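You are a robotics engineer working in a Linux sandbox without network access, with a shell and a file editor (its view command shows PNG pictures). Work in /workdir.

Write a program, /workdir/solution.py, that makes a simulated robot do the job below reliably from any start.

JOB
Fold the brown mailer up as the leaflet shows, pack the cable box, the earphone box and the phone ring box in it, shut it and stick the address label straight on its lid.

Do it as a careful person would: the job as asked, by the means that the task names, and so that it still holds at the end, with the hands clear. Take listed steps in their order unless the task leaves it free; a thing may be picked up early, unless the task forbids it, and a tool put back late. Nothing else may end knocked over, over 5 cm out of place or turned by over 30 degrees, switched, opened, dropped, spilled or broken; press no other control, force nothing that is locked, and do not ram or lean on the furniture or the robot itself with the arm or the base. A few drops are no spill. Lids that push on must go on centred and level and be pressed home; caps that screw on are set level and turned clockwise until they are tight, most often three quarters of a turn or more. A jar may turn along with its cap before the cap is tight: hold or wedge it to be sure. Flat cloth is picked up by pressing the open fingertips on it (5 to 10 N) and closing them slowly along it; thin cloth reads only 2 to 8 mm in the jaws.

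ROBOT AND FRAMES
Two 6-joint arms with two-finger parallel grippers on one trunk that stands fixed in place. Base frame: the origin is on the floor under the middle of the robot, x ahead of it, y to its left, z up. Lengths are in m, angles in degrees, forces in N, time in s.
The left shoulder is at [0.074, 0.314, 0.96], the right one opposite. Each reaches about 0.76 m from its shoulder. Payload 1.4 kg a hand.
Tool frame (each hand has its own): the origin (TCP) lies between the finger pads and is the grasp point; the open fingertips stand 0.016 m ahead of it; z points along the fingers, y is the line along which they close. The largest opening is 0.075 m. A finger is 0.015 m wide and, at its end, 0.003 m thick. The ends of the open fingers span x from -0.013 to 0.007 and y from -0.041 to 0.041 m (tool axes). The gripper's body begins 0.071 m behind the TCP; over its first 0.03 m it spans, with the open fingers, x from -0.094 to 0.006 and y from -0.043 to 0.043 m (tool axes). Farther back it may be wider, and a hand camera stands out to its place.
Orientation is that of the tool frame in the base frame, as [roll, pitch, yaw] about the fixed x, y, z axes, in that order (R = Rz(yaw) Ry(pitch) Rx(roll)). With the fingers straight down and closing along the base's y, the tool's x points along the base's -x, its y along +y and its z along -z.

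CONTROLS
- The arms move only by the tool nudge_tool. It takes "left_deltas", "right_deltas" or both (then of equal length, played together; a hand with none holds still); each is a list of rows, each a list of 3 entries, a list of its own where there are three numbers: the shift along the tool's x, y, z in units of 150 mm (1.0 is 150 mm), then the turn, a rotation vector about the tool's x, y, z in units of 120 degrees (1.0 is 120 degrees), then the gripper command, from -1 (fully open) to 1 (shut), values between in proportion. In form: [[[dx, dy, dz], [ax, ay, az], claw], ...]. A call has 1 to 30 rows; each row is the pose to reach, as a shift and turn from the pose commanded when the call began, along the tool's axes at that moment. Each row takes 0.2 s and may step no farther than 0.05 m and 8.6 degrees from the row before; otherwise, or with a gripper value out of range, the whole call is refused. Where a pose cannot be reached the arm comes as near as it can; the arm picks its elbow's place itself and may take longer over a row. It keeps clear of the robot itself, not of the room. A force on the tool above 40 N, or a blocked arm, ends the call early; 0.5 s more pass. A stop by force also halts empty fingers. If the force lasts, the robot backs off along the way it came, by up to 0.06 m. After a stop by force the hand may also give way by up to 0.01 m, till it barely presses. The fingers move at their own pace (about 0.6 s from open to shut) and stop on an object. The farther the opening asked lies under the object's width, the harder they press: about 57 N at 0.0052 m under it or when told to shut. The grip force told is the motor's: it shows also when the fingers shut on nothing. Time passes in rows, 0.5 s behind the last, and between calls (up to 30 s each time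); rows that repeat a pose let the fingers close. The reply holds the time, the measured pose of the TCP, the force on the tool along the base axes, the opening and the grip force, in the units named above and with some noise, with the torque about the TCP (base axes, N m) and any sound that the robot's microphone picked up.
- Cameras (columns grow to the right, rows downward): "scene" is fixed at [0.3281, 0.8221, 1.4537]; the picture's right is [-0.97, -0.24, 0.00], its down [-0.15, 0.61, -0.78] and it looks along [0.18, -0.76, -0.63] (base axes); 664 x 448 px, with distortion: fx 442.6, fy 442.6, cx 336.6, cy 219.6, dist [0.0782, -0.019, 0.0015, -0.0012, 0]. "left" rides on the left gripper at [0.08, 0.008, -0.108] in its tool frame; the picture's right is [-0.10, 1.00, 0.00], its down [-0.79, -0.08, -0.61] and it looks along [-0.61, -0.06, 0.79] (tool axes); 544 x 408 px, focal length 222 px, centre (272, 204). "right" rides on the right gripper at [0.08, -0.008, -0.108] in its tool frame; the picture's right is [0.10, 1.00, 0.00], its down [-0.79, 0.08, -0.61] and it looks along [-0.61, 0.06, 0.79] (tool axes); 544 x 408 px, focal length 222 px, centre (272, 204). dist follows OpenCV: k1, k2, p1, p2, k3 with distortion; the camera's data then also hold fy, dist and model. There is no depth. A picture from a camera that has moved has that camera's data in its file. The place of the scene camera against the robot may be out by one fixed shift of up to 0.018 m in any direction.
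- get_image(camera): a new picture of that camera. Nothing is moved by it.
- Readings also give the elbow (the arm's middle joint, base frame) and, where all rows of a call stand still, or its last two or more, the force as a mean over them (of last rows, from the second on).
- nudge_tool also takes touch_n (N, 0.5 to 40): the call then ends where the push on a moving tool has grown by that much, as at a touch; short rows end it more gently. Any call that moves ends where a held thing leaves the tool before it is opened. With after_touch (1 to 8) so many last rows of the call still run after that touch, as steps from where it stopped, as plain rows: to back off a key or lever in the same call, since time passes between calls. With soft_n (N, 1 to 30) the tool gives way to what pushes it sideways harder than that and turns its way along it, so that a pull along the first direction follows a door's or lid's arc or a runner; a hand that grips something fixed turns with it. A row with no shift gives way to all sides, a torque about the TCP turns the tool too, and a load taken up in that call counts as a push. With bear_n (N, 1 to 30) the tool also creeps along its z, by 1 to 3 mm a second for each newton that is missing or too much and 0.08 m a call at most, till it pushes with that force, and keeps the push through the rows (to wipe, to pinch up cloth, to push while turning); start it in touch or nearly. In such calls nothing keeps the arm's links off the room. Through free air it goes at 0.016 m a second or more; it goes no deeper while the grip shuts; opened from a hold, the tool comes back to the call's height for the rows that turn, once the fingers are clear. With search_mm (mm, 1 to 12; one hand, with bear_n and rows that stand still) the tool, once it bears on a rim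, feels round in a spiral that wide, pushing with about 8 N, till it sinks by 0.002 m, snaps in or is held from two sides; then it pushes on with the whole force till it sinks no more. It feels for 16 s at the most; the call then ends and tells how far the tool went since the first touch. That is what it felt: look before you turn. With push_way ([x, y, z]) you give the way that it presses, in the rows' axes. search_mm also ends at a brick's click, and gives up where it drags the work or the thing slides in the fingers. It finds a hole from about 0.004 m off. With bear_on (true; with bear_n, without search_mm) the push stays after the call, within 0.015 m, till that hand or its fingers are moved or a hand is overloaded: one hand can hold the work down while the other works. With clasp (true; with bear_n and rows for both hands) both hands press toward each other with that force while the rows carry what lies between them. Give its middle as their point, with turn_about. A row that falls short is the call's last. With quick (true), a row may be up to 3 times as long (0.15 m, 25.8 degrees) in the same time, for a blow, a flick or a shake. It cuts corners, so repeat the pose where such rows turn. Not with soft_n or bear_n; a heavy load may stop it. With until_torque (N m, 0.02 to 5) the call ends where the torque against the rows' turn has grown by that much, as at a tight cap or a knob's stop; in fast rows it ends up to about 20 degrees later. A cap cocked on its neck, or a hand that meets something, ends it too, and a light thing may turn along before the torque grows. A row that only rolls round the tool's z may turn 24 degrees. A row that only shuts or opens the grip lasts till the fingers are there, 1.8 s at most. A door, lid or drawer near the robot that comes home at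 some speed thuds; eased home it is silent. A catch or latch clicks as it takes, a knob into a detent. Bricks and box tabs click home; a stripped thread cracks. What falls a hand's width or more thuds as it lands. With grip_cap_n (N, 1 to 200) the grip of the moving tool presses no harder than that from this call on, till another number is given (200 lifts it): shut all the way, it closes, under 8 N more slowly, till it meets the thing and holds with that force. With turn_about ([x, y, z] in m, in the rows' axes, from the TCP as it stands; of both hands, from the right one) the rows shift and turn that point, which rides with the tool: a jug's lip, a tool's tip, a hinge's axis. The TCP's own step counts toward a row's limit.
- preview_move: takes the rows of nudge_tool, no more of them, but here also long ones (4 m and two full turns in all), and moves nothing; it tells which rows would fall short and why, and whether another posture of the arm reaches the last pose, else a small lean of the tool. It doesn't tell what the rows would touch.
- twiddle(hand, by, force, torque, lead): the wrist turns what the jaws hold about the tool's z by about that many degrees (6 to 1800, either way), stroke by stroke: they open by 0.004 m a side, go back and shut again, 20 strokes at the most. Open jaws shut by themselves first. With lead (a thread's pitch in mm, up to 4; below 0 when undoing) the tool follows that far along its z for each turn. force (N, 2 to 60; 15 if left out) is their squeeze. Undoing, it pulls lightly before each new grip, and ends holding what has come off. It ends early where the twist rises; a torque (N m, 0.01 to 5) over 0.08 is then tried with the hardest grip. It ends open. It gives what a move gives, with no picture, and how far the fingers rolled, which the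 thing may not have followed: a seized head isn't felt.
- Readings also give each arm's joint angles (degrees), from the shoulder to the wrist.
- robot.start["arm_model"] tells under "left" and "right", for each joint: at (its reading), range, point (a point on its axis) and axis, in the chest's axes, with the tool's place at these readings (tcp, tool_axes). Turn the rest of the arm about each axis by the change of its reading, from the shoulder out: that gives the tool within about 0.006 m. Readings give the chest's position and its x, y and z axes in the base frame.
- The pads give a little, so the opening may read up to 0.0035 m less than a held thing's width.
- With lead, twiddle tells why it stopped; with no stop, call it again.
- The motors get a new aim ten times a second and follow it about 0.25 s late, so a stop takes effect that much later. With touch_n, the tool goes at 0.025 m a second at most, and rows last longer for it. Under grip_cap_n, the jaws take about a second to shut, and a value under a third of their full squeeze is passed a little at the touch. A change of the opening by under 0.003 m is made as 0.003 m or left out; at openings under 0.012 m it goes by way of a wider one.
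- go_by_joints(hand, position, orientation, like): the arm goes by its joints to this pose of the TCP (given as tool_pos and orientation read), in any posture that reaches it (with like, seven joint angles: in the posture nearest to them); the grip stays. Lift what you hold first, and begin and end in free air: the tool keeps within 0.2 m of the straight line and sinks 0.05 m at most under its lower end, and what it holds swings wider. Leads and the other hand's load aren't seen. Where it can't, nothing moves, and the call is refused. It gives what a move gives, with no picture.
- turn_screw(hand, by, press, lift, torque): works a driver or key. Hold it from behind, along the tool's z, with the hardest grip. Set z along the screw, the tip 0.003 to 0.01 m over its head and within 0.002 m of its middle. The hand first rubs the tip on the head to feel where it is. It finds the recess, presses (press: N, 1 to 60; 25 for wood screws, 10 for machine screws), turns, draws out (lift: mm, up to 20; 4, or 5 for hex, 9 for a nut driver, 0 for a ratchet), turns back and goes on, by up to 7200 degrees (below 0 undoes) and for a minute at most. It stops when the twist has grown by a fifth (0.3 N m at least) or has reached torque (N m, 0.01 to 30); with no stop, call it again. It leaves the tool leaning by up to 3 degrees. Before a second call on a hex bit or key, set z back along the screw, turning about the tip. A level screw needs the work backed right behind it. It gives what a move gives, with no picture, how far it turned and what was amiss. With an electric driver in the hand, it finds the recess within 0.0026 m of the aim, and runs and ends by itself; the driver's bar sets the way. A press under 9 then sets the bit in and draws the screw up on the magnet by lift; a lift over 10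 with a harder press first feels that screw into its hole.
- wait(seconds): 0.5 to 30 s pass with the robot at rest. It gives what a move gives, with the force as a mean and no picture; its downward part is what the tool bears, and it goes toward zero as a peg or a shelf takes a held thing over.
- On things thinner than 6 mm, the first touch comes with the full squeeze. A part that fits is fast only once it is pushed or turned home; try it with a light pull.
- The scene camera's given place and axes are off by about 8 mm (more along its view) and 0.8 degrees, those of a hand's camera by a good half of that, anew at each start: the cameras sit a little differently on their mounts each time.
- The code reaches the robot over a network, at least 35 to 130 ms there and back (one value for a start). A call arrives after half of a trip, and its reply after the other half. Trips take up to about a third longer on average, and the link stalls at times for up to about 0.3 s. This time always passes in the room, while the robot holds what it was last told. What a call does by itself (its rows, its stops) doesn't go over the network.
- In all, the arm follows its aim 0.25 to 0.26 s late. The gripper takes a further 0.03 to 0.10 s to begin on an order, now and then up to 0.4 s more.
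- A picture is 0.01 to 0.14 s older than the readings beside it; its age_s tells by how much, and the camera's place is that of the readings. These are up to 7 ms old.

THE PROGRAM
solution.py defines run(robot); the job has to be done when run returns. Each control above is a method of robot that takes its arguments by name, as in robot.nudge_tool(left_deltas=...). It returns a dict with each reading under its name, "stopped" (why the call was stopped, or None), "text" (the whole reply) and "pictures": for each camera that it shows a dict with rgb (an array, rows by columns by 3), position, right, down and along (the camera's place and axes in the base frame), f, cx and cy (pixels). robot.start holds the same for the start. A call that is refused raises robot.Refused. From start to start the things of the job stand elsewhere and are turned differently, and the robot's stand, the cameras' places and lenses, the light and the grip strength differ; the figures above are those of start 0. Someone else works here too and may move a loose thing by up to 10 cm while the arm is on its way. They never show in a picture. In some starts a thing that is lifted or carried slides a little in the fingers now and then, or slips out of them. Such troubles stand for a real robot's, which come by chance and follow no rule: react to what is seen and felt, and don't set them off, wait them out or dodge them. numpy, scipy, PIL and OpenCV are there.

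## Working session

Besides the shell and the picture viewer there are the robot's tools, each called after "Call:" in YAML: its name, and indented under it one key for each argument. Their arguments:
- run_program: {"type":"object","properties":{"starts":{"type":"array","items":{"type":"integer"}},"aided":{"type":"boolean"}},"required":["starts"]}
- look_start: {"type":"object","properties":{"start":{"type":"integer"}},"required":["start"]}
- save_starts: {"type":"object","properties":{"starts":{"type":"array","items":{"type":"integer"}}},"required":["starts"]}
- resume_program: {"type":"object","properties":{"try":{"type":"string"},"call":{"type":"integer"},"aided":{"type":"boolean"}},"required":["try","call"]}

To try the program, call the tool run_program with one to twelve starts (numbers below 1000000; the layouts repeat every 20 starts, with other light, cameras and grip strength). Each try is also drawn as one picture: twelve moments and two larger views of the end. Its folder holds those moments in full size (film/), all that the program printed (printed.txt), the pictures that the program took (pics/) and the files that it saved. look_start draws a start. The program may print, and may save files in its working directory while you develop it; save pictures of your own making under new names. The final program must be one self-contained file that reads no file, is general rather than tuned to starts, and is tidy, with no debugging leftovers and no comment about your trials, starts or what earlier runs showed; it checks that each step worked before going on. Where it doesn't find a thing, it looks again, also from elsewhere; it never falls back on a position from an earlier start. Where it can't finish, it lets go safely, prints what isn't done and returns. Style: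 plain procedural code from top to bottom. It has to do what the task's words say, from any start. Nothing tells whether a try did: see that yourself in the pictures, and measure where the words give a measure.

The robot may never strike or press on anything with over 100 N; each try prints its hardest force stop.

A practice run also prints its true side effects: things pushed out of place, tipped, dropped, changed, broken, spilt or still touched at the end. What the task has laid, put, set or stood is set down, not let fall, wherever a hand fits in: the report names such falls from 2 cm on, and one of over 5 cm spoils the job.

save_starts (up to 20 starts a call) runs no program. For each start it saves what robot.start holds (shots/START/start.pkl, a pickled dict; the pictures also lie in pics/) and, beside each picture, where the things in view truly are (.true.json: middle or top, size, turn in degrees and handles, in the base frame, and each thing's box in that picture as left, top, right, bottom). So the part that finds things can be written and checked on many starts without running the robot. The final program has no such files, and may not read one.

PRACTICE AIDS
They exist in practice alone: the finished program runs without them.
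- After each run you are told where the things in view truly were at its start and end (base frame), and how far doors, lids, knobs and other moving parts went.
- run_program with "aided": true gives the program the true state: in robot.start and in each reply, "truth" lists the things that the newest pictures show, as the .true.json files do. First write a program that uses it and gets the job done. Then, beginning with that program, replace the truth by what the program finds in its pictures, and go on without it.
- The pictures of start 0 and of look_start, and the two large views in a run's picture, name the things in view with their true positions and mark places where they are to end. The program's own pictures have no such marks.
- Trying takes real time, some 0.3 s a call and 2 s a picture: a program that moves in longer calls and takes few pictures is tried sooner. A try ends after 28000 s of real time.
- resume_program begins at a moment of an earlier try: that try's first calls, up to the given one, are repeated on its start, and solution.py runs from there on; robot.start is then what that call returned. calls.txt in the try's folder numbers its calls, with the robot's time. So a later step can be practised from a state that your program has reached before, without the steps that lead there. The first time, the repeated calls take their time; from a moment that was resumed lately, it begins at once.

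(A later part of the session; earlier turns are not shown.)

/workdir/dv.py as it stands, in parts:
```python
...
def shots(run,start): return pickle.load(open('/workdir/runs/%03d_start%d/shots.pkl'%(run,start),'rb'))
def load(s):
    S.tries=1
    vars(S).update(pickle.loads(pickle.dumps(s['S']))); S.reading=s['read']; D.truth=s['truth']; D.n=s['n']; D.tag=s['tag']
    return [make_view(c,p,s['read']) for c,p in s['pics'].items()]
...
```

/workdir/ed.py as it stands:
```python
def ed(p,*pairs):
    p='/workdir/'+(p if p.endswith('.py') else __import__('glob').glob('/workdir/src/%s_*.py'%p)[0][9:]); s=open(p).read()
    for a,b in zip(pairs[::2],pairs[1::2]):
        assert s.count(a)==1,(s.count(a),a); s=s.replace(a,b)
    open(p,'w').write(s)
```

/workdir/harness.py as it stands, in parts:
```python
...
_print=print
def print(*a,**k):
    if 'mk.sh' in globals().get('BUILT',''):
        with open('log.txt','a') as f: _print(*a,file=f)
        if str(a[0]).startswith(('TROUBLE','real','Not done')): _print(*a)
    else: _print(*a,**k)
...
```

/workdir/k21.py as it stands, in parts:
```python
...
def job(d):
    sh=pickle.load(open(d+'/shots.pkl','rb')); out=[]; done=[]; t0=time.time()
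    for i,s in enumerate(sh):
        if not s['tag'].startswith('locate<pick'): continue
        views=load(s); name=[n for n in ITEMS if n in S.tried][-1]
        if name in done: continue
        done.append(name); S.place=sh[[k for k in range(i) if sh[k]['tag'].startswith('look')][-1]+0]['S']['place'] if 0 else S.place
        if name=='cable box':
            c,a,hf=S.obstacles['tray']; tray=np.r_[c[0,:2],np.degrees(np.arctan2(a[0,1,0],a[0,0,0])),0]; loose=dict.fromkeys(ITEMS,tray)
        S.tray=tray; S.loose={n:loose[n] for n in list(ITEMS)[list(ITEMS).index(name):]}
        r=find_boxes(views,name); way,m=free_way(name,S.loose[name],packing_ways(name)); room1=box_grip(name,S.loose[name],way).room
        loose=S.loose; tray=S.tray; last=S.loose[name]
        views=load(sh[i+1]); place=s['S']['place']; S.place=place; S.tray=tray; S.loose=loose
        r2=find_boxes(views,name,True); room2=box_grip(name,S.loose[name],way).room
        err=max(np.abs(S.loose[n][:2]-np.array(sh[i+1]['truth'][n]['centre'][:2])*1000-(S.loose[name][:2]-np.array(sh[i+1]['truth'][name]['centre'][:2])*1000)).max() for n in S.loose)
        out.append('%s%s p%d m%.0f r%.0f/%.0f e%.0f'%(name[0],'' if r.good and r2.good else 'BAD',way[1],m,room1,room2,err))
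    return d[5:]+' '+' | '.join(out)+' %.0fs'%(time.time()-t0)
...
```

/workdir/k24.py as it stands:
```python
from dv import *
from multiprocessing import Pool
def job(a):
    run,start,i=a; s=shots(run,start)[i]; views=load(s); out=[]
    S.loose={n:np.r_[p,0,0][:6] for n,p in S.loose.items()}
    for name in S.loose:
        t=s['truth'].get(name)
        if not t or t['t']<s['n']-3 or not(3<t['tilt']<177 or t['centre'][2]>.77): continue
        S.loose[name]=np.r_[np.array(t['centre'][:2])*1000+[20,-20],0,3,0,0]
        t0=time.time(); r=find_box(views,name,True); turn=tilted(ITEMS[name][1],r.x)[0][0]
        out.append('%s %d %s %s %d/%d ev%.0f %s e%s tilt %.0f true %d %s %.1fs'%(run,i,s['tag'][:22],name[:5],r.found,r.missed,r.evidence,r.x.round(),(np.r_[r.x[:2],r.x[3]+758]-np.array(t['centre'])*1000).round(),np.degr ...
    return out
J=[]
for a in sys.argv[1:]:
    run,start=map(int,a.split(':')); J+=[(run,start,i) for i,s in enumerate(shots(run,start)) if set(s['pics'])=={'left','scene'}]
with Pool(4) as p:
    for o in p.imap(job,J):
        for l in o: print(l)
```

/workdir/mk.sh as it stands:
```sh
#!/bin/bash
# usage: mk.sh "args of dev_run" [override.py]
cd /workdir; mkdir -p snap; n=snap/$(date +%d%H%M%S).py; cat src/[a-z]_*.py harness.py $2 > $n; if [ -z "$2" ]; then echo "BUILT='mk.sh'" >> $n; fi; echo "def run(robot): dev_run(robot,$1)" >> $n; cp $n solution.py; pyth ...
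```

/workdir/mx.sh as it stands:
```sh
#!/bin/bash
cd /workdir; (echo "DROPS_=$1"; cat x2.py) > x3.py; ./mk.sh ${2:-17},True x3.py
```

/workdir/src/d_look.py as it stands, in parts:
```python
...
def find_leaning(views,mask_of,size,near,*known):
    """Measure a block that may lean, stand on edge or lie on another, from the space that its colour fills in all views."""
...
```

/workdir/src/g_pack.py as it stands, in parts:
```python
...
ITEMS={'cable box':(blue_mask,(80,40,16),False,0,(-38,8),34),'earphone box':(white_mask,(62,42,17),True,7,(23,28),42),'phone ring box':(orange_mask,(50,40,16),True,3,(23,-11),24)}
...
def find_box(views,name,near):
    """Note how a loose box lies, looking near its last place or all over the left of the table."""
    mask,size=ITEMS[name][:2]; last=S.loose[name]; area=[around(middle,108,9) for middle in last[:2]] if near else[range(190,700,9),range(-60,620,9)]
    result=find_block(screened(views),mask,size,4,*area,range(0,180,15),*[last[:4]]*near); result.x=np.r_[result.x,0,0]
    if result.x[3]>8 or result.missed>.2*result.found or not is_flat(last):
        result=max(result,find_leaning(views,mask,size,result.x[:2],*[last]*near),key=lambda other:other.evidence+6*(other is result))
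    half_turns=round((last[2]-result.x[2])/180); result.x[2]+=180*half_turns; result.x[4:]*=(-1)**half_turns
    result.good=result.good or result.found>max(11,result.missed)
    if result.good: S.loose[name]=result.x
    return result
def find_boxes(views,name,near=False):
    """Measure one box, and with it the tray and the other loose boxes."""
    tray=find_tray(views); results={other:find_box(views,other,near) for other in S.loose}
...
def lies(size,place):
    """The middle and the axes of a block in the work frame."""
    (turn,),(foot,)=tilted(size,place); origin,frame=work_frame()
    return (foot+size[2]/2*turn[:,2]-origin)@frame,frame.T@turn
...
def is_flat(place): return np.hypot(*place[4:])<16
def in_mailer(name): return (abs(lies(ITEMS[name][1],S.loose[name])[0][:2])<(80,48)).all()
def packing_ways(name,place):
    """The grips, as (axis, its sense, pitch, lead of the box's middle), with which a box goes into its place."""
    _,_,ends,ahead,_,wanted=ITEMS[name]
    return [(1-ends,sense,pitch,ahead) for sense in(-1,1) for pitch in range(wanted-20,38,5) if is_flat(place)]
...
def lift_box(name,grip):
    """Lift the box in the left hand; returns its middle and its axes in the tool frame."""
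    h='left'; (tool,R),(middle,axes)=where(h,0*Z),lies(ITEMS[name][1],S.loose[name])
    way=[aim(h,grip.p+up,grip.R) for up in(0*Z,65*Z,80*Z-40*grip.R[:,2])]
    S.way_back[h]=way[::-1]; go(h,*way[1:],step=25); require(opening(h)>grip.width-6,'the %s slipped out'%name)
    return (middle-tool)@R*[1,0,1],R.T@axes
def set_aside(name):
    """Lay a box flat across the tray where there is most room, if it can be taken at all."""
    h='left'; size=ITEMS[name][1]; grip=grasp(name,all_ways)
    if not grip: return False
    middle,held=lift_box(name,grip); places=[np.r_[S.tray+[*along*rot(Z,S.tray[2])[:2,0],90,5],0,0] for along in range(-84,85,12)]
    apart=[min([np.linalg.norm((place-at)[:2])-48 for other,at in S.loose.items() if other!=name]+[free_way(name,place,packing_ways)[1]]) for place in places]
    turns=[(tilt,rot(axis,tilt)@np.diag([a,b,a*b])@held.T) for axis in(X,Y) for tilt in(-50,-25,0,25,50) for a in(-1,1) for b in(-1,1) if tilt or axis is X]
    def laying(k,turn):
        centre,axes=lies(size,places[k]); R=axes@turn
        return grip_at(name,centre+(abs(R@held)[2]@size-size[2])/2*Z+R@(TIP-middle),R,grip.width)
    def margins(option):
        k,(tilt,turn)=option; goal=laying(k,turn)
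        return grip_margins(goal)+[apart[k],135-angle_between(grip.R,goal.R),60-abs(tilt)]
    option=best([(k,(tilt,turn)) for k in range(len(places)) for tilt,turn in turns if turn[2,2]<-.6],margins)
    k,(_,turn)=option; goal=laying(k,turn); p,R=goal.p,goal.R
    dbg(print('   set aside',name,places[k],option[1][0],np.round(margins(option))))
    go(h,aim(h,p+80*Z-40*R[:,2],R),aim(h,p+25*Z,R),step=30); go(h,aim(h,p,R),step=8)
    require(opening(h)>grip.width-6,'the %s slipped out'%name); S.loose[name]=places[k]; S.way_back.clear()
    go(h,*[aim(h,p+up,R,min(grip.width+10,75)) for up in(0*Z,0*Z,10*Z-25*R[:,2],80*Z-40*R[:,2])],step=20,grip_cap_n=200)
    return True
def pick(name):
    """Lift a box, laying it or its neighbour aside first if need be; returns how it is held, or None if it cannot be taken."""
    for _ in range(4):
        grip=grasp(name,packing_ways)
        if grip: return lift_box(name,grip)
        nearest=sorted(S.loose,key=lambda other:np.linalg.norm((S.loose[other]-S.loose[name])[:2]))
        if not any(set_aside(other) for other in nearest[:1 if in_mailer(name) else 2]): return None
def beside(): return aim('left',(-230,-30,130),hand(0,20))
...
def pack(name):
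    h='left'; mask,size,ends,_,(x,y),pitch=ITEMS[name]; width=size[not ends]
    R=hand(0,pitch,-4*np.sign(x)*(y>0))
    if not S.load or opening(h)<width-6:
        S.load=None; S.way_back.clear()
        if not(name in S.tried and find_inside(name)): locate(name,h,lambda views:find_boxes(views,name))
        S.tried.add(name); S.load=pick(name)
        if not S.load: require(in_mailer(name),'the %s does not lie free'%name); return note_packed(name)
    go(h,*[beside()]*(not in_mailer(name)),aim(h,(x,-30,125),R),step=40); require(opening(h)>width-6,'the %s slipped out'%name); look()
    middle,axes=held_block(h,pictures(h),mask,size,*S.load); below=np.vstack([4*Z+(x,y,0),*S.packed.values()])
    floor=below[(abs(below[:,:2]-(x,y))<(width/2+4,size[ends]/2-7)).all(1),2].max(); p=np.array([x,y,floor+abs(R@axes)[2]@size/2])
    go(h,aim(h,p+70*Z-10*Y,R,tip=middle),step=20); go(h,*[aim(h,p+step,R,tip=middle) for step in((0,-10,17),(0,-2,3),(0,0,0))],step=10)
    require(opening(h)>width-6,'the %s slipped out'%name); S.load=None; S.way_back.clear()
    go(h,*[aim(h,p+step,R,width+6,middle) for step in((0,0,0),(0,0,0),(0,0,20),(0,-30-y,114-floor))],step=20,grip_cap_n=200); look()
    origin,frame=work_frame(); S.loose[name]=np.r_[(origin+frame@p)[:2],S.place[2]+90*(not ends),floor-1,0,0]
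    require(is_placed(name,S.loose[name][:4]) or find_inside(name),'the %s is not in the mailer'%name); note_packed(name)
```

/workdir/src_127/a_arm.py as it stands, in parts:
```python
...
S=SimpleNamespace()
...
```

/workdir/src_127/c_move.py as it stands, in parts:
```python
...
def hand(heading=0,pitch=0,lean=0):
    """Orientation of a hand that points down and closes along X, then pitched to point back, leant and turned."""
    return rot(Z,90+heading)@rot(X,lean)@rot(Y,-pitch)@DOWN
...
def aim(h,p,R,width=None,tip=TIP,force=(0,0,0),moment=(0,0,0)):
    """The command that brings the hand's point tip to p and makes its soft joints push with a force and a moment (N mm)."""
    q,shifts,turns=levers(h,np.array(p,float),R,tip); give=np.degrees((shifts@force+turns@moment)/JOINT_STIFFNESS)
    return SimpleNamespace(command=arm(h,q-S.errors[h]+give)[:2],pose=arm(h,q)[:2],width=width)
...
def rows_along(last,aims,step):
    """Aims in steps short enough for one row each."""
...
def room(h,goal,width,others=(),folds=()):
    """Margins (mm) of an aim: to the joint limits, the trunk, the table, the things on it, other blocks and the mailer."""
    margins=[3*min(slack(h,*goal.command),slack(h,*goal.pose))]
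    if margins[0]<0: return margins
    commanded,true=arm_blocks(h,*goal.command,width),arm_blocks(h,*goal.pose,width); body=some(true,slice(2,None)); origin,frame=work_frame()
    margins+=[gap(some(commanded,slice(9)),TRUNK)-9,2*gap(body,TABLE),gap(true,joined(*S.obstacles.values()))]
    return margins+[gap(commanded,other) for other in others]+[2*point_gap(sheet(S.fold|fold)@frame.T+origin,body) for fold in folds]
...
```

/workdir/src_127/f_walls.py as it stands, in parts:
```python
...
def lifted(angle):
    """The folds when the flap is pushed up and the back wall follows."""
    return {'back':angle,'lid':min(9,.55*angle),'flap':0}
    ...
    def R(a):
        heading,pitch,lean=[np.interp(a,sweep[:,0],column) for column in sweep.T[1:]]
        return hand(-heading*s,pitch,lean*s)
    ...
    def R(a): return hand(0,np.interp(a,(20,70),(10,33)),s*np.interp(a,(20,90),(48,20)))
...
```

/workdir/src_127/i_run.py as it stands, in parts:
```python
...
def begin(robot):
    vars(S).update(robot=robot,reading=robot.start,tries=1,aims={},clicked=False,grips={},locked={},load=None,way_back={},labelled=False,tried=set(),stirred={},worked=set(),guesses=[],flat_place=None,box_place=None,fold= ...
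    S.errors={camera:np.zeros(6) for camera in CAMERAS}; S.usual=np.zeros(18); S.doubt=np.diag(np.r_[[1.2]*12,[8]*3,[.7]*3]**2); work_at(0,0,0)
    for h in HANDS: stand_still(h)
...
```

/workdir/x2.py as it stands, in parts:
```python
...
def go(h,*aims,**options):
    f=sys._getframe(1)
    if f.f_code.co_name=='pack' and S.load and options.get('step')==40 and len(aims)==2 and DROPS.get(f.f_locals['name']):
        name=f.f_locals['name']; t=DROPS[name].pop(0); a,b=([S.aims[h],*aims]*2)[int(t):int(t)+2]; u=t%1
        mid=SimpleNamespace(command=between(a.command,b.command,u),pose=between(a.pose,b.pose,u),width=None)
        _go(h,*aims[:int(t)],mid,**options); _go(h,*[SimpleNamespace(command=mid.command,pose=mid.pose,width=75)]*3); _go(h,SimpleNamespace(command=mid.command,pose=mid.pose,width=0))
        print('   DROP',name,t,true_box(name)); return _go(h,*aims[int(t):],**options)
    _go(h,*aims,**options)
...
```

```bash
cd /workdir; python3 - <<'E'
from ed import ed
ed('g',"go(h,aim(h,p+80*Z-40*R[:,2],R),aim(h,p+25*Z,R),step=30)","go(h,*[beside()]*in_mailer(name),aim(h,p+80*Z-40*R[:,2],R),aim(h,p+25*Z,R),step=30)",
"def in_mailer(name): return (abs(lies(ITEMS[name][1],S.loose[name])[0][:2])<(80,48)).all()","def in_mailer(name): return all(abs(lies(ITEMS[name][1],S.loose[name])[0][:2])<(80,48))")
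ed('k21.py',"dict.fromkeys(ITEMS,tray)","dict.fromkeys(ITEMS,np.r_[tray,0,0])","S.tray=tray; S.loose={","S.packed={}; S.tray=tray; S.loose={","packing_ways(name))","packing_ways)","way[1],m,room1,room2,err))","way[2],m,room1,room2,err)+''.join(' TILT%s%s'%(n[0],p[3:].round()) for n,p in S.loose.items() if p[4:].any()))","S.place=place; S.tray","S.packed={}; S.place=place; S.tray")
E
OMP_NUM_THREADS=1 python3 k21.py
```

```text
101_start22 c p34 m65 r27/30 e3 | e p37 m60 r41/40 e1 | p p24 m70 r48/47 e0 13s
101_start24 c p14 m17 r26/27 e14 TILTe[-1.  6. 11.] | e p37 m60 r43/46 e16 TILTe[ 2. -0. 18.] 15s
101_start25  0s
101_start27 c p34 m70 r28/30 e2 | e p37 m60 r37/46 e1 | p p24 m70 r41/49 e0 14s
101_start29 c p34 m65 r26/32 e1 | e p27 m40 r45/43 e1 | p p19 m60 r44/47 e0 5s
101_start31 c p34 m66 r32/32 e6 | e p37 m60 r46/41 e7 | p p24 m62 r51/50 e0 9s
101_start32 c p34 m70 r35/34 e3 | e p37 m60 r43/42 e4 | p p24 m70 r51/49 e0 11s
101_start33 c p34 m70 r29/31 e1 | e p37 m60 r42/43 e1 | p p24 m70 r47/46 e0 11s
101_start34 c p34 m70 r33/33 e5 | e p37 m52 r46/46 e3 | p p9 m40 r52/50 e0 9s
101_start36 c p29 m59 r24/27 e5 | eBAD p37 m60 r44/46 e2 | pBAD p24 m70 r50/51 e0 16s
101_start37 c p34 m70 r25/31 e4 | e p37 m60 r40/46 e1 | p p24 m70 r46/46 e0 13s
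101_start39 c p34 m61 r27/32 e2 | e p37 m60 r37/38 e0 | p p24 m70 r44/45 e0 12s
103_start103 c p29 m37 r32/32 e1 | e p37 m60 r46/45 e1 | p p24 m70 r51/52 e0 8s
103_start114 c p34 m70 r32/33 e4 | e p37 m51 r46/45 e4 | p p9 m40 r51/50 e0 12s
103_start200 c p34 m70 r26/28 e2 | e p37 m60 r42/43 e1 | p p29 m60 r51/39 e0 12s
103_start202 c p34 m68 r23/27 e4 | eBAD p37 m60 r44/46 e4 | p p24 m70 r46/52 e0 15s
103_start207  0s
103_start209  0s
103_start211 c p34 m65 r35/34 e5 | e p37 m60 r46/44 e0 | p p24 m64 r51/50 e0 9s
103_start212 c p34 m70 r34/28 e5 | e p37 m60 r27/39 e4 | p p24 m70 r48/47 e0 12s
103_start213 c p24 m43 r18/22 e3 | e p37 m60 r46/41 e2 | p p24 m70 r50/52 e0 13s
103_start215 c p14 m19 r25/24 e5 | e p22 m9 r45/45 e4 | p p24 m70 r52/50 e0 13s
103_start216 c p29 m55 r29/28 e6 | e p37 m60 r46/45 e3 | p p24 m70 r49/49 e0 8s
103_start219 c p34 m62 r30/31 e2 | e p37 m60 r42/42 e2 | p p24 m70 r49/50 e0 10s
112_start200 c p34 m70 r26/28 e2 TILTc[ 3.  2. -0.] | e p37 m60 r42/43 e1 | p p29 m60 r51/50 e0 12s
112_start207 c p34 m70 r30/29 e3 | e p37 m60 r44/46 e0 | p p24 m70 r44/49 e0 13s
112_start209 c p34 m64 r28/27 e4 | e p27 m36 r44/45 e2 TILTe[ 8.  1. -7.] | p p19 m60 r48/49 e0 16s
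112_start216 c p29 m56 r29/27 e5 | e p37 m60 r46/46 e1 | p p24 m70 r49/48 e0 11s
112_start301 c p34 m70 r31/29 e2 | e p37 m60 r36/39 e2 | p p24 m70 r45/48 e0 14s
112_start304 c p14 m16 r26/30 e3 | e p37 m60 r43/68 e9 TILTe[ 14. -29.  10.] | p p24 m70 r48/52 e0 18s
112_start305 c p34 m70 r33/33 e1 | e p37 m60 r44/45 e1 | p p24 m70 r51/49 e0 11s
112_start306 c p19 m40 r28/24 e7 | e p37 m60 r43/44 e4 | p p24 m70 r49/51 e0 6s
112_start308 c p34 m70 r29/30 e5 | e p37 m60 r42/41 e3 | p p24 m70 r51/49 e0 14s
112_start310 c p34 m70 r22/33 e2 | eBAD p37 m60 r34/35 e4 | p p34 m41 r34/44 e0 14s
112_start317 c p34 m70 r26/29 e3 | e p37 m60 r43/42 e1 | p p24 m70 r51/46 e0 10s
112_start318 c p29 m60 r32/34 e10 | e p27 m40 r30/42 e4 | p p24 m70 r48/47 e0 7s
```

```bash
cd /workdir; cp src/g_pack.py /tmp/g.py; python3 - <<'E'
from ed import ed
ed('g',"        result=max(result,find_leaning(views,mask,size,result.x[:2],*[last]*near),key=lambda other:other.evidence+6*(other is result))","        o=find_leaning(views,mask,size,result.x[:2],*[last]*near); o.evidence>result.evidence+4 and _print('      ',name,near,result.found,result.missed,'%.0f'%result.evidence,result.x,'|',o.found,o.missed,'%.0f'%o.evidence,o.x)")
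E
OMP_NUM_THREADS=1 python3 k21.py | grep -E "^  |BAD"; OMP_NUM_THREADS=1 python3 k24.py 127:301 126:301 | grep "^  "; cp /tmp/g.py src/g_pack.py
```

```text
       earphone box True 36 12 66 [467.2 272.3  59.9   5.1   0.    0. ] | 40 7 70 [467.1 273.2 239.9   6.8  -3.3   1.2]
       earphone box False 13 31 -12 [206.3  -6.4   1.3   4.2   0.    0. ] | 21 40 -5 [218.3 -40.6 273.5  14.2  19.9   0.1]
       earphone box False 14 30 -11 [205.5  -8.4   1.6   4.1   0.    0. ] | 20 28 7 [217.3 -27.2 274.1  21.9  39.    2.3]
       cable box True 27 7 58 [455.3 323.2 149.8   3.7   0.    0. ] | 30 4 64 [455.3 323.5 -30.3   3.1   2.4  -0.1]
       earphone box True 15 6 37 [328.2 297.  151.    3.8   0.    0. ] | 19 1 41 [335.8 301.  147.1  -0.4   4.9  11.8]
       earphone box True 15 9 22 [328.5 300.6 151.    3.8   0.    0. ] | 24 1 45 [326.  290.7  40.6  13.9  28.8  -9.9]
       earphone box False 14 31 -8 [480.3 614.2  -2.2   4.2   0.    0. ] | 26 26 26 [473.3 596.  178.7  13.6   0.2  56.5]
       earphone box False 13 32 -7 [476.6 613.2  -2.3   4.4   0.    0. ] | 19 24 13 [469.8 594.1 179.2  14.4  -0.2  55.9]
101_start36 c p29 m59 r24/27 e5 | eBAD p37 m60 r44/46 e2 | pBAD p24 m70 r50/51 e0 18s
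103_start202 c p34 m68 r23/27 e4 | eBAD p37 m60 r44/46 e4 | p p24 m70 r46/52 e0 16s
112_start310 c p34 m70 r22/33 e2 | eBAD p37 m60 r34/35 e4 | p p34 m41 r34/44 e0 13s
       earphone box True 27 13 31 [406.3 337.1 149.    5.5   0.    0. ] | 43 0 102 [403.2 343.9 149.1  13.4   0.1  26.2]
       earphone box True 11 6 17 [368.4  -9.7  84.1   4.2   0.    0. ] | 27 0 56 [372.4  -9.2  84.3  17.1   1.7  49.2]
       earphone box True 12 5 9 [367.9 -10.5  87.4   4.3   0.    0. ] | 26 0 56 [372.3 -10.1  85.   16.8   0.6  50. ]
       cable box True 18 7 26 [415.3 -17.3   2.7   3.3   0.    0. ] | 46 1 102 [398.6 -18.  180.4  29.7  47.4  -3.9]
       earphone box True 11 7 16 [368.4  -9.7  84.1   4.2   0.    0. ] | 31 0 62 [372.4 -11.   92.1  16.8  -7.2  48.3]
       earphone box True 6 6 -7 [359.4 -40.6 -12.2   3.4   0.    0. ] | 7 0 13 [373.2   0.4   0.7  22.6  38.8  -1.3]
       earphone box True 29 13 34 [403.  339.9 148.7   6.7   0.    0. ] | 42 0 101 [403.  343.8 148.7  12.9   0.2  26.5]
       earphone box True 12 5 17 [366.1 -10.1  84.4   4.3   0.    0. ] | 26 0 51 [372.6 -12.1  90.1  15.6  -6.2  50.1]
       cable box True 48 0 63 [405.7 362.  162.6   8.6   0.    0. ] | 48 0 107 [399.5 372.5 344.5  22.4  -3.6  -0.7]
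       earphone box True 30 13 28 [406.2 337.8 146.6   5.7   0.    0. ] | 44 0 102 [402.8 344.9 148.9  13.3  -0.3  26.7]
       earphone box True 12 5 18 [366.3 -10.2  84.3   4.3   0.    0. ] | 26 0 53 [372.4 -11.9  90.9  15.9  -7.4  49.6]
       earphone box True 11 5 8 [369.  -11.6  88.6   3.9   0.    0. ] | 27 0 55 [372.3  -9.   84.6  16.9   1.8  50.1]
       cable box True 44 6 53 [403.7 363.5 164.2   9.9   0.    0. ] | 37 7 80 [401.5 370.5 344.6  19.9  -1.    0.2]
```

```bash
cd /workdir; python3 - <<'E'
from ed import ed
ed('g',"""    if result.x[3]>8 or result.missed>.2*result.found or not is_flat(last):
        result=max(result,find_leaning(views,mask,size,result.x[:2],*[last]*near),key=lambda other:other.evidence+6*(other is result))
""","""    result.good=result.good or result.found>max(11,result.missed)
    if name in S.lifted:
        leaning=find_leaning(views,mask,size,result.x[:2],*[last]*near)
        if leaning.good and leaning.evidence>result.evidence+20*result.good: result=leaning
""","""    result.good=result.good or result.found>max(11,result.missed)
    if result.good: S.loose""","""    if result.good: S.loose""",
"S.tried.add(name); S.load=pick(name)","S.load=pick(name)","name in S.tried and","name in S.lifted and",
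"    S.way_back[h]=way[::-1]; go(h,*way[1:],step=25)","    S.lifted.add(name); S.way_back[h]=way[::-1]; go(h,*way[1:],step=25)")
ed('i',"tried=set()","lifted=set()")
ed('k21.py',"S.packed={}; S.tray=tray","S.lifted=set(); S.packed={}; S.tray=tray")
E
grep -n "S.tried\b" src/*.py | cut -c1-150; ./mx.sh "{'cable box':[1.99,1.6],'earphone box':[1.9,1.4],'phone ring box':[1.8]}" 17
```

```text
(no output)
```

Call:
resume_program:
  try: "112_start301"
  call: 657
  aided: true

```text
start 301: the program ran to its end; ended at 846 s after 231 calls; force stops 0; side effects: ob cable was dropped, not set down; ob buds was dropped, not set down; ob grip was dropped, not set down; cable box was let fall 7 cm into its place; earphone box was let fall 9 cm into its place; phone ring box was let fall 9 cm into its place; picture: runs/128_start301/film.png
truly, at the start (base frame, m): brown mailer middle [0.418, 0.043, 0.751], turned -58.0 degrees; cable box middle [0.438, 0.452, 0.762], turned -22.0 degrees; brown mailer inside top [0.422, 0.045, 0.753], turned -58.0 degrees; earphone box middle [0.406, 0.381, 0.762], turned -30.0 degrees; phone ring box middle [0.373, 0.31, 0.762], turned -19.0 degrees; address label middle [0.454, -0.355, 0.825], turned -88.0 degrees; brown mailer left inner wall middle [0.323, 0.197, 0.751], turned to -0.0 degrees (shut 90.0, open 0.0); label feeder middle [0.498, -0.354, 0.787], turned -88.0 degrees; brown mailer left wall top middle [0.339, 0.17, 0.751], turned to -0.0 degrees (shut 90.0, open 0.0); brown mailer left outer wall middle [0.356, 0.143, 0.751], turned to -0.0 degrees (shut 90.0, open 0.0); picking tray middle [0.406, 0.381, 0.757], turned -25.0 degrees; brown mailer left back ear middle [0.429, 0.176, 0.751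], turned to 0.0 degrees (shut 90.0, open 0.0); brown mailer left front ear middle [0.294, 0.092, 0.751], turned to -0.0 degrees (shut 90.0, open 0.0); brown mailer left lid wing middle [0.502, 0.21, 0.751], turned to 0.0 degrees (shut 90.0, open 0.0); right drawer of the table middle [0.448, -0.29, 0.655], slid to 0.0 (shut 0.0, open 0.31); brown mailer back wall middle [0.487, 0.085, 0.751], turned to -0.0 degrees (shut 90.0, open 0.0)
truly, at the end (base frame, m): brown mailer middle [0.378, -0.053, 0.751], turned -89.0 degrees; cable box middle [0.385, -0.003, 0.761], turned -179.0 degrees; brown mailer inside top [0.382, -0.053, 0.753], turned -89.0 degrees; earphone box middle [0.352, -0.055, 0.761], turned -89.0 degrees; phone ring box middle [0.348, -0.026, 0.778], turned -89.0 degrees; address label middle [0.454, -0.355, 0.825], turned -88.0 degrees; brown mailer left lid wing middle [0.428, 0.045, 0.86], turned to 0.0 degrees (shut 90.0, open 0.0); brown mailer left wall top middle [0.377, 0.032, 0.81], turned to 88.2 degrees (shut 90.0, open 0.0); brown mailer left outer wall middle [0.377, 0.035, 0.781], turned to 89.5 degrees (shut 90.0, open 0.0); brown mailer left inner wall middle [0.377, 0.028, 0.782], turned to 91.1 degrees (shut 90.0, open 0.0); brown mailer lid middle [0.429, -0.053, 0.859], turned to -0.7 degrees (shut 90.0, open 0.0); brown mailer tuck flap middle [0.429, -0.053, 0.935], turned to 0.9 degrees (shut 90.0, open 0.0); brown mailer front wall middle [0.327, -0.054, 0.78], turned to 90.6 degrees (shut 90.0, open 0.0); picking tray middle [0.406, 0.381, 0.757], turned -25.0 degrees; brown mailer back wall middle [0.429, -0.053, 0.781], turned to 90.4 degrees (shut 90.0, open 0.0); brown mailer right lid wing middle [0.431, -0.151, 0.86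], turned to -1.3 degrees (shut 90.0, open 0.0)
truly, parts that move: brown mailer left inner wall turns from 90 (shut) to 0 (open) degrees: -0 at the start, -0 to 91.1 on the way, 91.1 at the end; brown mailer left wall top turns from 90 (shut) to 0 (open) degrees: -0 at the start, -0 to 88.2 on the way, 88.2 at the end; brown mailer left outer wall turns from 90 (shut) to 0 (open) degrees: -0 at the start, -0 to 89.5 on the way, 89.5 at the end; brown mailer left back ear turns from 90 (shut) to 0 (open) degrees: 0 at the start, 0 to 89.5 on the way, 89.5 at the end; brown mailer left front ear turns from 90 (shut) to 0 (open) degrees: -0 at the start, -0 to 89.5 on the way, 89.5 at the end; brown mailer left lid wing turns from 90 (shut) to 0 (open) degrees: 0 at the start, 0 to 0 on the way, 0 at the end; right drawer of the table slides from 0 (shut) to 310 (open) mm: 0 at the start, 0 to 0 on the way, 0 at the end; brown mailer back wall turns from 90 (shut) to 0 (open) degrees: -0 at the start, -0 to 90.5 on the way, 90.4 at the end
uire:377']
   peek 2 snag [378 -53 -89] z751 tilt 0
   sync [ 1. -0. -1.] [ 1. -0. -1.]
  3  121/1 [378 -53 -89] e [ 5 -2  0] front=91(+3) back=91(-2) ro=90(+0) rt=90(-5) ri=89(+7) 
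  4 find_inside 125/1 [378 -53 -89] e [ 5 -3 -1] lfe=90(+0) lo=90(-2) lt=88(-5) 
  6 find_inside 124/0 [378 -53 -89] e [ 6 -5  0] li=91(+5) 
  7 cable box 41/0 [ 391   -2 -179    4    0    0] e [6 1 0] z 3 tilt 180 
   way cable box (1, 1, 34, 0) margin -60 room 5
   way cable box (1, 1, 25, 28.0) margin -60 room 6
== 16 pack earphone box call 719 t 694
  8 earphone box 41/0 [414 377 149   5   0   0] e [ 8 -4 -1] z 4 tilt 0 
   way earphone box (0, -1, 37, 7) margin 60 room 36
  9 earphone box 38/5 [415 378 149   5   0   0] e [ 9 -3 -1] z 4 tilt 0 
   heard thud
   DROP earphone box 1.9 mailer frame [ -3. -32.  11.] yaw 0 tilt 0; tray frame [ 135. -418.]
pack, try 1: the earphone box slipped out.
   snag ['pack:1016', 'require:377']
   peek 10 snag [378 -53 -89] z751 tilt 0
   sync [ 1.  2. -1.] [-1. -0.  1.]
  15 earphone box 26/15 [358 -57 -89   5   0   0] e [ 6 -2  0] z 3 tilt 0 
   way earphone box (0, 1, 27, 7) margin -304 room -25
   way earphone box (0, 1, 25, -9.0) margin -74 room 4
== 17 pack phone ring box call 778 t 747
  16 phone ring box 46/0 [382 305 -20   4   0   0] e [ 9 -5 -1] z 4 tilt 0 
   way phone ring box (0, 1, 24, 3) margin 70 room 45
  17 phone ring box 41/0 [382 308 -19   5   0   0] e [ 9 -2  0] z 4 tilt 0 
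   stop stopped in row 6 (left hand): the held thing left the tool; the comman
pack, try 1: the phone ring box slipped out.
   snag ['pack:1014', 'pick:983', 'lift_box:957', 'require:377']
   peek 18 snag [378 -53 -89] z751 tilt 0
   sync [ 0. -1.  1.] [-1. -0.  1.]
  23 phone ring box 3/30 [343 -92 -89   4   0   0] e [ -29 -398  -78] z 4 tilt 0 BAD
  24 phone ring box 44/0 [380 300 -11   4   0   0] e [ 8 -6  0] z 4 tilt 0 
   way phone ring box (0, 1, 24, 3) margin 70 room 47
  25 phone ring box 43/0 [380 303 -11   5   0   0] e [ 8 -3  0] z 4 tilt 0 
   heard thud
   DROP phone ring box 1.8 mailer frame [-33. -36.  28.] yaw 0 tilt 0; tray frame [ 119. -393.]
pack, try 2: the phone ring box slipped out.
   snag ['pack:1016', 'require:377']
   peek 26 snag [378 -53 -89] z751 tilt 0
   sync [2. 1. 1.] [-2. -1. -1.]
  31 phone ring box 30/4 [355 -29 -87  27   1 -15] e [ 7 -3  2] z 20 tilt 0 
   way phone ring box (0, 1, 4, 3) margin -19 room 26
   way phone ring box (0, 1, 15, -8.0) margin -4 room 26
== 18 end call 888 t 846
real 300 s, began 06:37:12
```

```bash
cd /workdir; ./mk.sh 99,True; grep -n "PANELS\b" -A3 src/a_arm.py | sed -n 1,30p | cut -c1-260
```

```text
108:PANELS=mailer_panels()
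109:HINGES=list(PANELS)[1:]
110-def panel_frames(fold):
111-    """Place of each panel at the given hinge angles; the base may also rock backward, roll to a side or be up."""
112-    rock,roll=rot(-X,fold.get('rock',0)),rot(Y,fold.get('roll',0))
--
116:        parent,point,axis,_=PANELS[name]; turn,point=rot(axis,fold.get(name,0)),np.array([*point,1.5]); R,t=frames[parent]
117-        frames[name]=(R@turn,R@(point-turn@point)+t)
118-    return frames
119-def sides_of(outline):
--
126:    normals,offsets=sides_of(PANELS[name][3])
127-    return (points[...,:2]@normals.T-offsets).max(-1)
128-def panel_points(name):
129:    corners=np.array(PANELS[name][3])
130-    grid=np.stack(np.meshgrid(*[np.linspace(a,b,int((b-a)/14)+2) for a,b in zip(corners.min(0),corners.max(0))]),-1).reshape(-1,2)
131-    points=np.vstack([grid[outside(grid,name)<.1],corners,(corners+np.roll(corners,1,0))/2])
132-    return np.c_[points,np.full(len(points),1.5)]
133:PANEL_POINTS={name:panel_points(name) for name in PANELS}
134-def sheet(fold):
135-    """Points spread over the whole mailer."""
136-    return np.vstack([PANEL_POINTS[name]@R.T+t for name,(R,t) in panel_frames(fold).items()])
```

Call:
resume_program:
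  try: "128_start301"
  call: 888
  aided: true

```text
start 301: the program crashed; ended at 848 s after 0 calls; force stops 0; side effects: ob grip was dropped, not set down; ob cable was dropped, not set down; ob buds was dropped, not set down; cable box was let fall 7 cm into its place; earphone box was let fall 10 cm into its place; phone ring box was let fall 12 cm into its place; picture: runs/129_start301/film.png
truly, at the start (base frame, m): brown mailer middle [0.418, 0.043, 0.751], turned -58.0 degrees; cable box middle [0.438, 0.452, 0.762], turned -22.0 degrees; brown mailer inside top [0.422, 0.045, 0.753], turned -58.0 degrees; earphone box middle [0.406, 0.381, 0.762], turned -30.0 degrees; phone ring box middle [0.373, 0.31, 0.762], turned -19.0 degrees; address label middle [0.454, -0.355, 0.825], turned -88.0 degrees; brown mailer left inner wall middle [0.323, 0.197, 0.751], turned to -0.0 degrees (shut 90.0, open 0.0); label feeder middle [0.498, -0.354, 0.787], turned -88.0 degrees; brown mailer left wall top middle [0.339, 0.17, 0.751], turned to -0.0 degrees (shut 90.0, open 0.0); brown mailer left outer wall middle [0.356, 0.143, 0.751], turned to -0.0 degrees (shut 90.0, open 0.0); picking tray middle [0.406, 0.381, 0.757], turned -25.0 degrees; brown mailer left back ear middle [0.429, 0.176, 0.751], turned to 0.0 degrees (shut 90.0, open 0.0); brown mailer left front ear middle [0.294, 0.092, 0.751], turned to -0.0 degrees (shut 90.0, open 0.0); brown mailer left lid wing middle [0.502, 0.21, 0.751], turned to 0.0 degrees (shut 90.0, open 0.0); right drawer of the table middle [0.448, -0.29, 0.655], slid to 0.0 (shut 0.0, open 0.31); brown mailer back wall middle [0.487, 0.085, 0.751], turned to -0.0 degrees (shut 90.0, open 0.0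)
truly, at the end (base frame, m): brown mailer middle [0.378, -0.053, 0.751], turned -89.0 degrees; cable box middle [0.393, -0.011, 0.787], turned -177.0 degrees; brown mailer inside top [0.382, -0.053, 0.753], turned -89.0 degrees; earphone box middle [0.351, -0.056, 0.774], turned -88.0 degrees; phone ring box middle [0.344, 0.169, 0.758], turned -90.0 degrees; address label middle [0.454, -0.355, 0.825], turned -88.0 degrees; brown mailer left wall top middle [0.377, 0.032, 0.81], turned to 88.2 degrees (shut 90.0, open 0.0); brown mailer left outer wall middle [0.377, 0.035, 0.781], turned to 89.5 degrees (shut 90.0, open 0.0); brown mailer tuck flap middle [0.429, -0.053, 0.935], turned to 0.9 degrees (shut 90.0, open 0.0); brown mailer lid middle [0.429, -0.053, 0.859], turned to -0.7 degrees (shut 90.0, open 0.0); brown mailer front wall middle [0.327, -0.054, 0.78], turned to 90.5 degrees (shut 90.0, open 0.0); picking tray middle [0.406, 0.381, 0.757], turned -25.0 degrees; brown mailer back wall middle [0.429, -0.053, 0.781], turned to 90.4 degrees (shut 90.0, open 0.0); brown mailer right lid wing middle [0.431, -0.151, 0.86], turned to -1.3 degrees (shut 90.0, open 0.0); brown mailer right wall top middle [0.379, -0.139, 0.81], turned to 90.3 degrees (shut 90.0, open 0.0); brown mailer right outer wall middle [0.379, -0.142, 0.781], turned to 89.5 degrees (shut 90.0, open 0.0)
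truly, parts that move: brown mailer left inner wall turns from 90 (shut) to 0 (open) degrees: -0 at the start, -0 to 91.1 on the way, 91.1 at the end; brown mailer left wall top turns from 90 (shut) to 0 (open) degrees: -0 at the start, -0 to 88.2 on the way, 88.2 at the end; brown mailer left outer wall turns from 90 (shut) to 0 (open) degrees: -0 at the start, -0 to 89.5 on the way, 89.5 at the end; brown mailer left back ear turns from 90 (shut) to 0 (open) degrees: 0 at the start, 0 to 0 on the way, 0 at the end; brown mailer left front ear turns from 90 (shut) to 0 (open) degrees: -0 at the start, -0 to -0 on the way, -0 at the end; brown mailer left lid wing turns from 90 (shut) to 0 (open) degrees: 0 at the start, 0 to 0 on the way, 0 at the end; right drawer of the table slides from 0 (shut) to 310 (open) mm: 0 at the start, 0 to 0 on the way, 0 at the end; brown mailer back wall turns from 90 (shut) to 0 (open) degrees: -0 at the start, -0 to 90.5 on the way, 90.4 at the end
Traceback (most recent call last):
  File "solution.py", line 1313, in run
    def run(robot): dev_run(robot,99,True)
                    ~~~~~~~^^^^^^^^^^^^^^^
  File "solution.py", line 1305, in dev_run
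    first=restore(robot); t0=time.time(); last=last if last>=0 else first-last-1
  File "solution.py", line 1302, in restore
    f=min(fs,key=lambda f:abs(float(f.split('_')[1])-robot.start['clock'])*100+off(f)); st,D.n,k,D.truth=pickle.load(open(f,'rb')); vars(S).update(st); S.stirred=dict(S.stirred) if isinstance(S.stirred,dict) else {}; print('resumed',f)
ValueError: min() iterable argument is empty
```

```bash
cd /workdir; sed -n 92,108p src/a_arm.py | cut -c1-260; cat src/h_lid.py | sed -n 1,75p
```

```text
    axes=np.concatenate([A,B,np.cross(A[:,:,:,None],B[:,:,None]).reshape(*A.shape[:2],9,3)],2)
    length=np.linalg.norm(axes,axis=-1,keepdims=True); axes=np.where(length>1e-3,axes/(length+1e-9),axes[:,:,:1])
    apart=abs(axes@(a[0][:,None]-b[0])[...,None])[...,0]
    return (apart-(abs(axes@a[1][:,None])*a[2][:,None,None]).sum(-1)-(abs(axes@b[1][None])*b[2][None,:,None]).sum(-1)).max(2).min()
TRUNK=blocks((-100,156,-500,500,740,850),(0,135,-365,-235,740,1000),(0,135,235,365,740,1000))
TABLE=blocks((150,1000,-900,900,700,TABLE_TOP))
def mailer_panels():
    """Each panel of the flat mailer: its parent, a point on its hinge, the way it folds up, and its outline."""
    def mirrored(*half): return [*half,*[(-x,y) for x,y in half[::-1]]]
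    panels={'base':(None,None,None,mirrored((88.3,-51.5),(88.3,51.5))),'front':('base',(0,-51.5),-X,mirrored((85,-51.5),(85,-109.5))),'back':('base',(0,51.5),X,mirrored((85,51.5),(85,109.3))),'lid':('back',(0,109.3),X,mirrored((77,109.3),(77,209))),'flap':('li
    ear=[(85,108),(105.6,106),(131.3,91.8),(132.5,60.5),(128,54.5),(85,54.5)]
    wing=[(76.8,203),(126,186.6),(126.5,154.5),(112,135),(99,120.5),(86,113),(76.8,111.5)]
    for h,s in SIDE.items():
        for name,parent,hinge,outline in (('back ear','back',85,ear),('front ear','front',85,[(x,-y) for x,y in ear]),('outer','base',88.3,[(88.3,-53.2),(146.4,-53.2),(146.4,53.2),(88.3,53.2)]),('top',h+' outer',146.4,[(146.4,-49),(153.1,-49),(153.1,49),(146.4
            panels[h+' '+name]=(parent,(hinge*s,0),-s*Y,[(x*s,y) for x,y in outline])
    return panels
PANELS=mailer_panels()
"## Lid"
def on_lid_edge(h,z=1.5,spot=152): return on('lid',61*SIDE[h],spot,z),hand(90*SIDE[h],65)
def ready_lid():
    """Stand the box where its lid can be worked from both sides."""
    def hardest():
        aims=[('right',aim('right',(20,70,200),hand(90,45),60,fingertip(1,60)))]
        for h,s in SIDE.items():
            p,R=on_lid_edge(h); aims+=[(h,aim(h,p-90*R[:,2],R,50)),(h,aim(h,p,hand(90*s,72),60))]
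        return aims
    shift_box(clear_place((385,400),range(30,80,10),(-90,-100,-80),{},hardest))
def hold_lid(h):
    if h in S.grips: return
    s=SIDE[h]; p,R=on_lid_edge(h); go(h,aim(h,(200*s,20,140),hand(60*s,40),50),aim(h,p-88*R[:,2],R)); look()
    p,R=on_lid_edge(h); go(h,aim(h,p,R),step=15); go(h,*[aim(h,p,R,0)]*3)
    require(1.2<opening(h)<6,'the lid is not between the fingers'); note_grip(h,'lid')
def swing(h,name,finger,tip,angle,end,push,most,stride,lean=0):
    """Fold a panel of the lid; the push follows how far the finger trails or slips, and the other hand pushes back."""
    parent,point,axis,_=PANELS[name]; hinge,axis=on(parent,*point),frames_at({})[parent][0]@axis
    o=OTHER[h]; hold,hold_axes=where(o); reached,slip=angle,0; origin,frame=work_frame()
    for _ in range(20):
        angle=min(angle+stride,max(reached+2*stride,angle),end); normal=frames_at({name:angle})[name][0][:,2]
        outward=push*(lean+np.sin(np.radians(max(angle-reached-stride,0))))+.15*slip
        goal=finger(angle,push,drag=outward*np.cross(normal,axis)); p=(goal.pose[0]+goal.pose[1]@tip-origin)@frame; force=-.7*push*normal*[1,1,0]
        move({h:[goal],o:[aim(o,hold,hold_axes,force=force,moment=np.cross(p-hold,force))]},step=12)
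        (now,axes),(other,other_axes)=where(h,tip),where(o)
        wanted,got=np.cross(axis,p-hinge),np.cross(axis,hold+hold_axes@other_axes.T@(now-other)-hinge)
        lag=np.arctan2(np.cross(got,wanted)@axis,wanted@got); reached=angle-np.degrees(lag); slip=np.linalg.norm(wanted)-np.linalg.norm(got)
        push=np.clip(push+(.6 if lag>0 else .1)*lag*np.linalg.norm(wanted)**3/(wanted@compliance(h,p,axes,tip)@wanted),0,most)
        if angle==end and reached>end-15: break
    return aim(o,hold,hold_axes)
def fold_flap():
    """Break the flap's crease with a short, hard stroke, and then swing the flap over."""
    h,R,tip='right',hand(90,45),fingertip(1,60); hold_lid('left')
    def finger(a,push,away=0,drag=0): return touch(h,'flap',(20,spot),{'flap':a},R,push,60,tip,away,drag)
    go(h,aim(h,(180,20,170),hand(60,30),60,tip),aim(h,(160,78,195),R,60,tip)); look()
    for end,spot,push in[(42,246,10)]*int(S.fold['flap']<8)+[(102,244,5),(102,243,3)]:
        angle=S.fold['flap']
        if angle>55: break
        go(h,aim(h,(160,78,195),R,60,tip),finger(angle,0,16)); go(h,finger(angle+8,2),step=12); calm=swing(h,'flap',finger,tip,angle+8,end,push,16,17,.18); rest(5)
        p=where(h,tip)[0]; move({h:[aim(h,p+step,R,60,tip) for step in((0,0,0),(25,0,22),(80,0,36))],'left':[calm]},step=12)
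        go(h,aim(h,(160,50,200),R,60,tip),step=25); look({'flap':.6*end})
    require(S.fold['flap']>42,'the flap does not stay folded')
def let_go(h):
    """Release whatever part of the mailer the hand holds."""
    if h not in S.grips or S.grips[h][0]=='front': return free_wall(h)
    del S.grips[h]; s,name=SIDE[h],h+' wing'; p,R=where(h); axes=frames_at({})['lid'][0]
    if S.fold[name]<120: go(h,*[aim(h,p,R,40)]*2,aim(h,p-88*R[:,2],R),step=20)
    else: go(h,*[aim(h,p,R,25)]*2,aim(h,p+axes@[15*s,4,10],R,60),aim(h,p+axes@[72*s,42,10],R),step=10); S.fold[name]=103
def fold_wing(h):
    """Swing a wing round and pinch it against the lid; the hand keeps that hold."""
    s,name=SIDE[h],h+' wing'; tip=fingertip(s,60)
    (hold_lid if S.fold[OTHER[h]+' wing']<40 or OTHER[h] in S.grips else take_wall)(OTHER[h]); let_go(h)
    def R(a): return hand(90*s,np.interp(a,(40,120),(52,70)))
    def finger(a,push,away=0,drag=0): return touch(h,name,(112*s,158),{name:a},R(a),push,60,tip,away,drag)
    go(h,aim(h,(170*s,75,135),R(0),60,tip)); look(); angle=S.fold[name]
    go(h,finger(angle,0,12)); calm=swing(h,name,finger,tip,angle,135,3.5,10,23); p,axes=on_lid_edge(h,3,164 if h=='left' else 152)
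    move({h:[aim(h,p-s*width/6*X,axes,width) for width in(45,30,30,18,18,0,0,0)],OTHER[h]:[calm]},step=10)
    require(3.2<opening(h)<8,'the %s is not pinched against the lid'%name); S.fold[name]=175; note_grip(h,'lid'); look()
def tuck_lid():
    """Bring the lid down with the wings inside the walls, and push the flap in behind the front wall."""
    h,o='left','right'; let_go(o); p,R=where(h); hinge=on('lid',0,109.3); angle=S.fold['lid']; pusher=hand(58,62)
    def lid(a,push=0):
        turn=rot(X,a-angle); q=hinge+turn@(p-hinge); force=-.8*push*Y
        moment=min(a/20,1)*250*X+np.cross(hinge-q,-5*Z)*X+np.cross(on('flap',0,240,fold={'lid':a,'flap':112})-q,force)
        return aim(h,q,turn@R,force=force-5*Z,moment=moment)
    def flap(a,bend,push,away=0): return touch(o,'flap',(0,np.interp(a,(52,67),(246,234))),{'lid':a,'flap':bend},pusher,push,away=away)
    def margins(place):
        work_at(*place)
        return [slack(h,*goal.command) for goal in(lid(51),lid(67),lid(67,6.5))]
    start=S.place; goal=np.array(best([(max(405,start[0]),start[1],yaw) for yaw in range(-122,-80,3)],margins)); S.box_place=goal; path=[]
    for a in(5,15,25,35,44,51): work_at(*start+(goal-start)*a/51); path.append(lid(a))
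    go(h,*path,step=10); S.fold['lid']=51; go(o,aim(o,(150,-80,140),hand(70,40),0),aim(o,(35,-85,125),pusher)); go(o,flap(51,S.fold['flap'],0,10),step=12)
    for a,bend,push in((51,75,2),(51,88,4.5),(51,100,5.5),(51,110,6),(52,120,6),(56,120,6),(60,120,6.5),(64,118,6.5),(67,115,6.5)):
        move({h:[lid(a,push)],o:[flap(a,bend,push)]},step=6)
    move({h:[lid(67)],o:[flap(67,100,0,14)]},step=6); go(o,aim(o,(20,-60,125),hand(65,55)),step=12); look({'lid':67,'flap':102},{'flap':64})
```

```bash
cd /workdir; python3 - <<'E'
from ed import ed
ed('g',"aim(h,(x,-30,125),R),step=40)","aim(h,(x,-10,125),hand(0,max(pitch,34))),step=40)")
E
cat > k25.py <<'E'
from dv import *
ST=[]
for d in sorted(glob.glob('runs/112_*'))+sorted(glob.glob('runs/103_*')):
    sh=pickle.load(open(d+'/shots.pkl','rb')); s=[s for s in sh if s['tag'].startswith('look<pack')]
    if s: ST.append((s[1]['S'],s[1]['read']))
h='left'
for name,(mask,size,ends,ahead,(x,y),pitch) in ITEMS.items():
  for new in (0,1):
    M=[]
    for st,r in ST:
        vars(S).update(st); S.reading=r; R=hand(0,pitch,-4*np.sign(x)*(y>0))
        hover=aim(h,(x,-10,125),hand(0,max(pitch,34))) if new else aim(h,(x,-30,125),R)
        b=beside(); b.width=size[not ends]
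        rows=rows_along(b,[hover,aim(h,(x,y-10-ahead,80),R)],15)
        M.append(np.min([np.array(room(h,g,b.width,(),[{}]))[[0,1,4]] for g in rows[:-1]],0))
    print(name,new,np.min(M,0).round(),np.median(M,0).round())
E
python3 k25.py;  ./mx.sh "{'cable box':[1.9],'earphone box':[1.95],'phone ring box':[1.99]}" 22
```

```text
cable box 0 [109.  51.  29.] [132.  58.  32.]
cable box 1 [113.  55.  21.] [137.  61.  25.]
earphone box 0 [103.  47.  29.] [133.  54.  34.]
earphone box 1 [82. 53. 25.] [116.  58.  30.]
phone ring box 0 [43. 55. 28.] [67. 61. 33.]
phone ring box 1 [57. 56. 25.] [81. 61. 30.]
```

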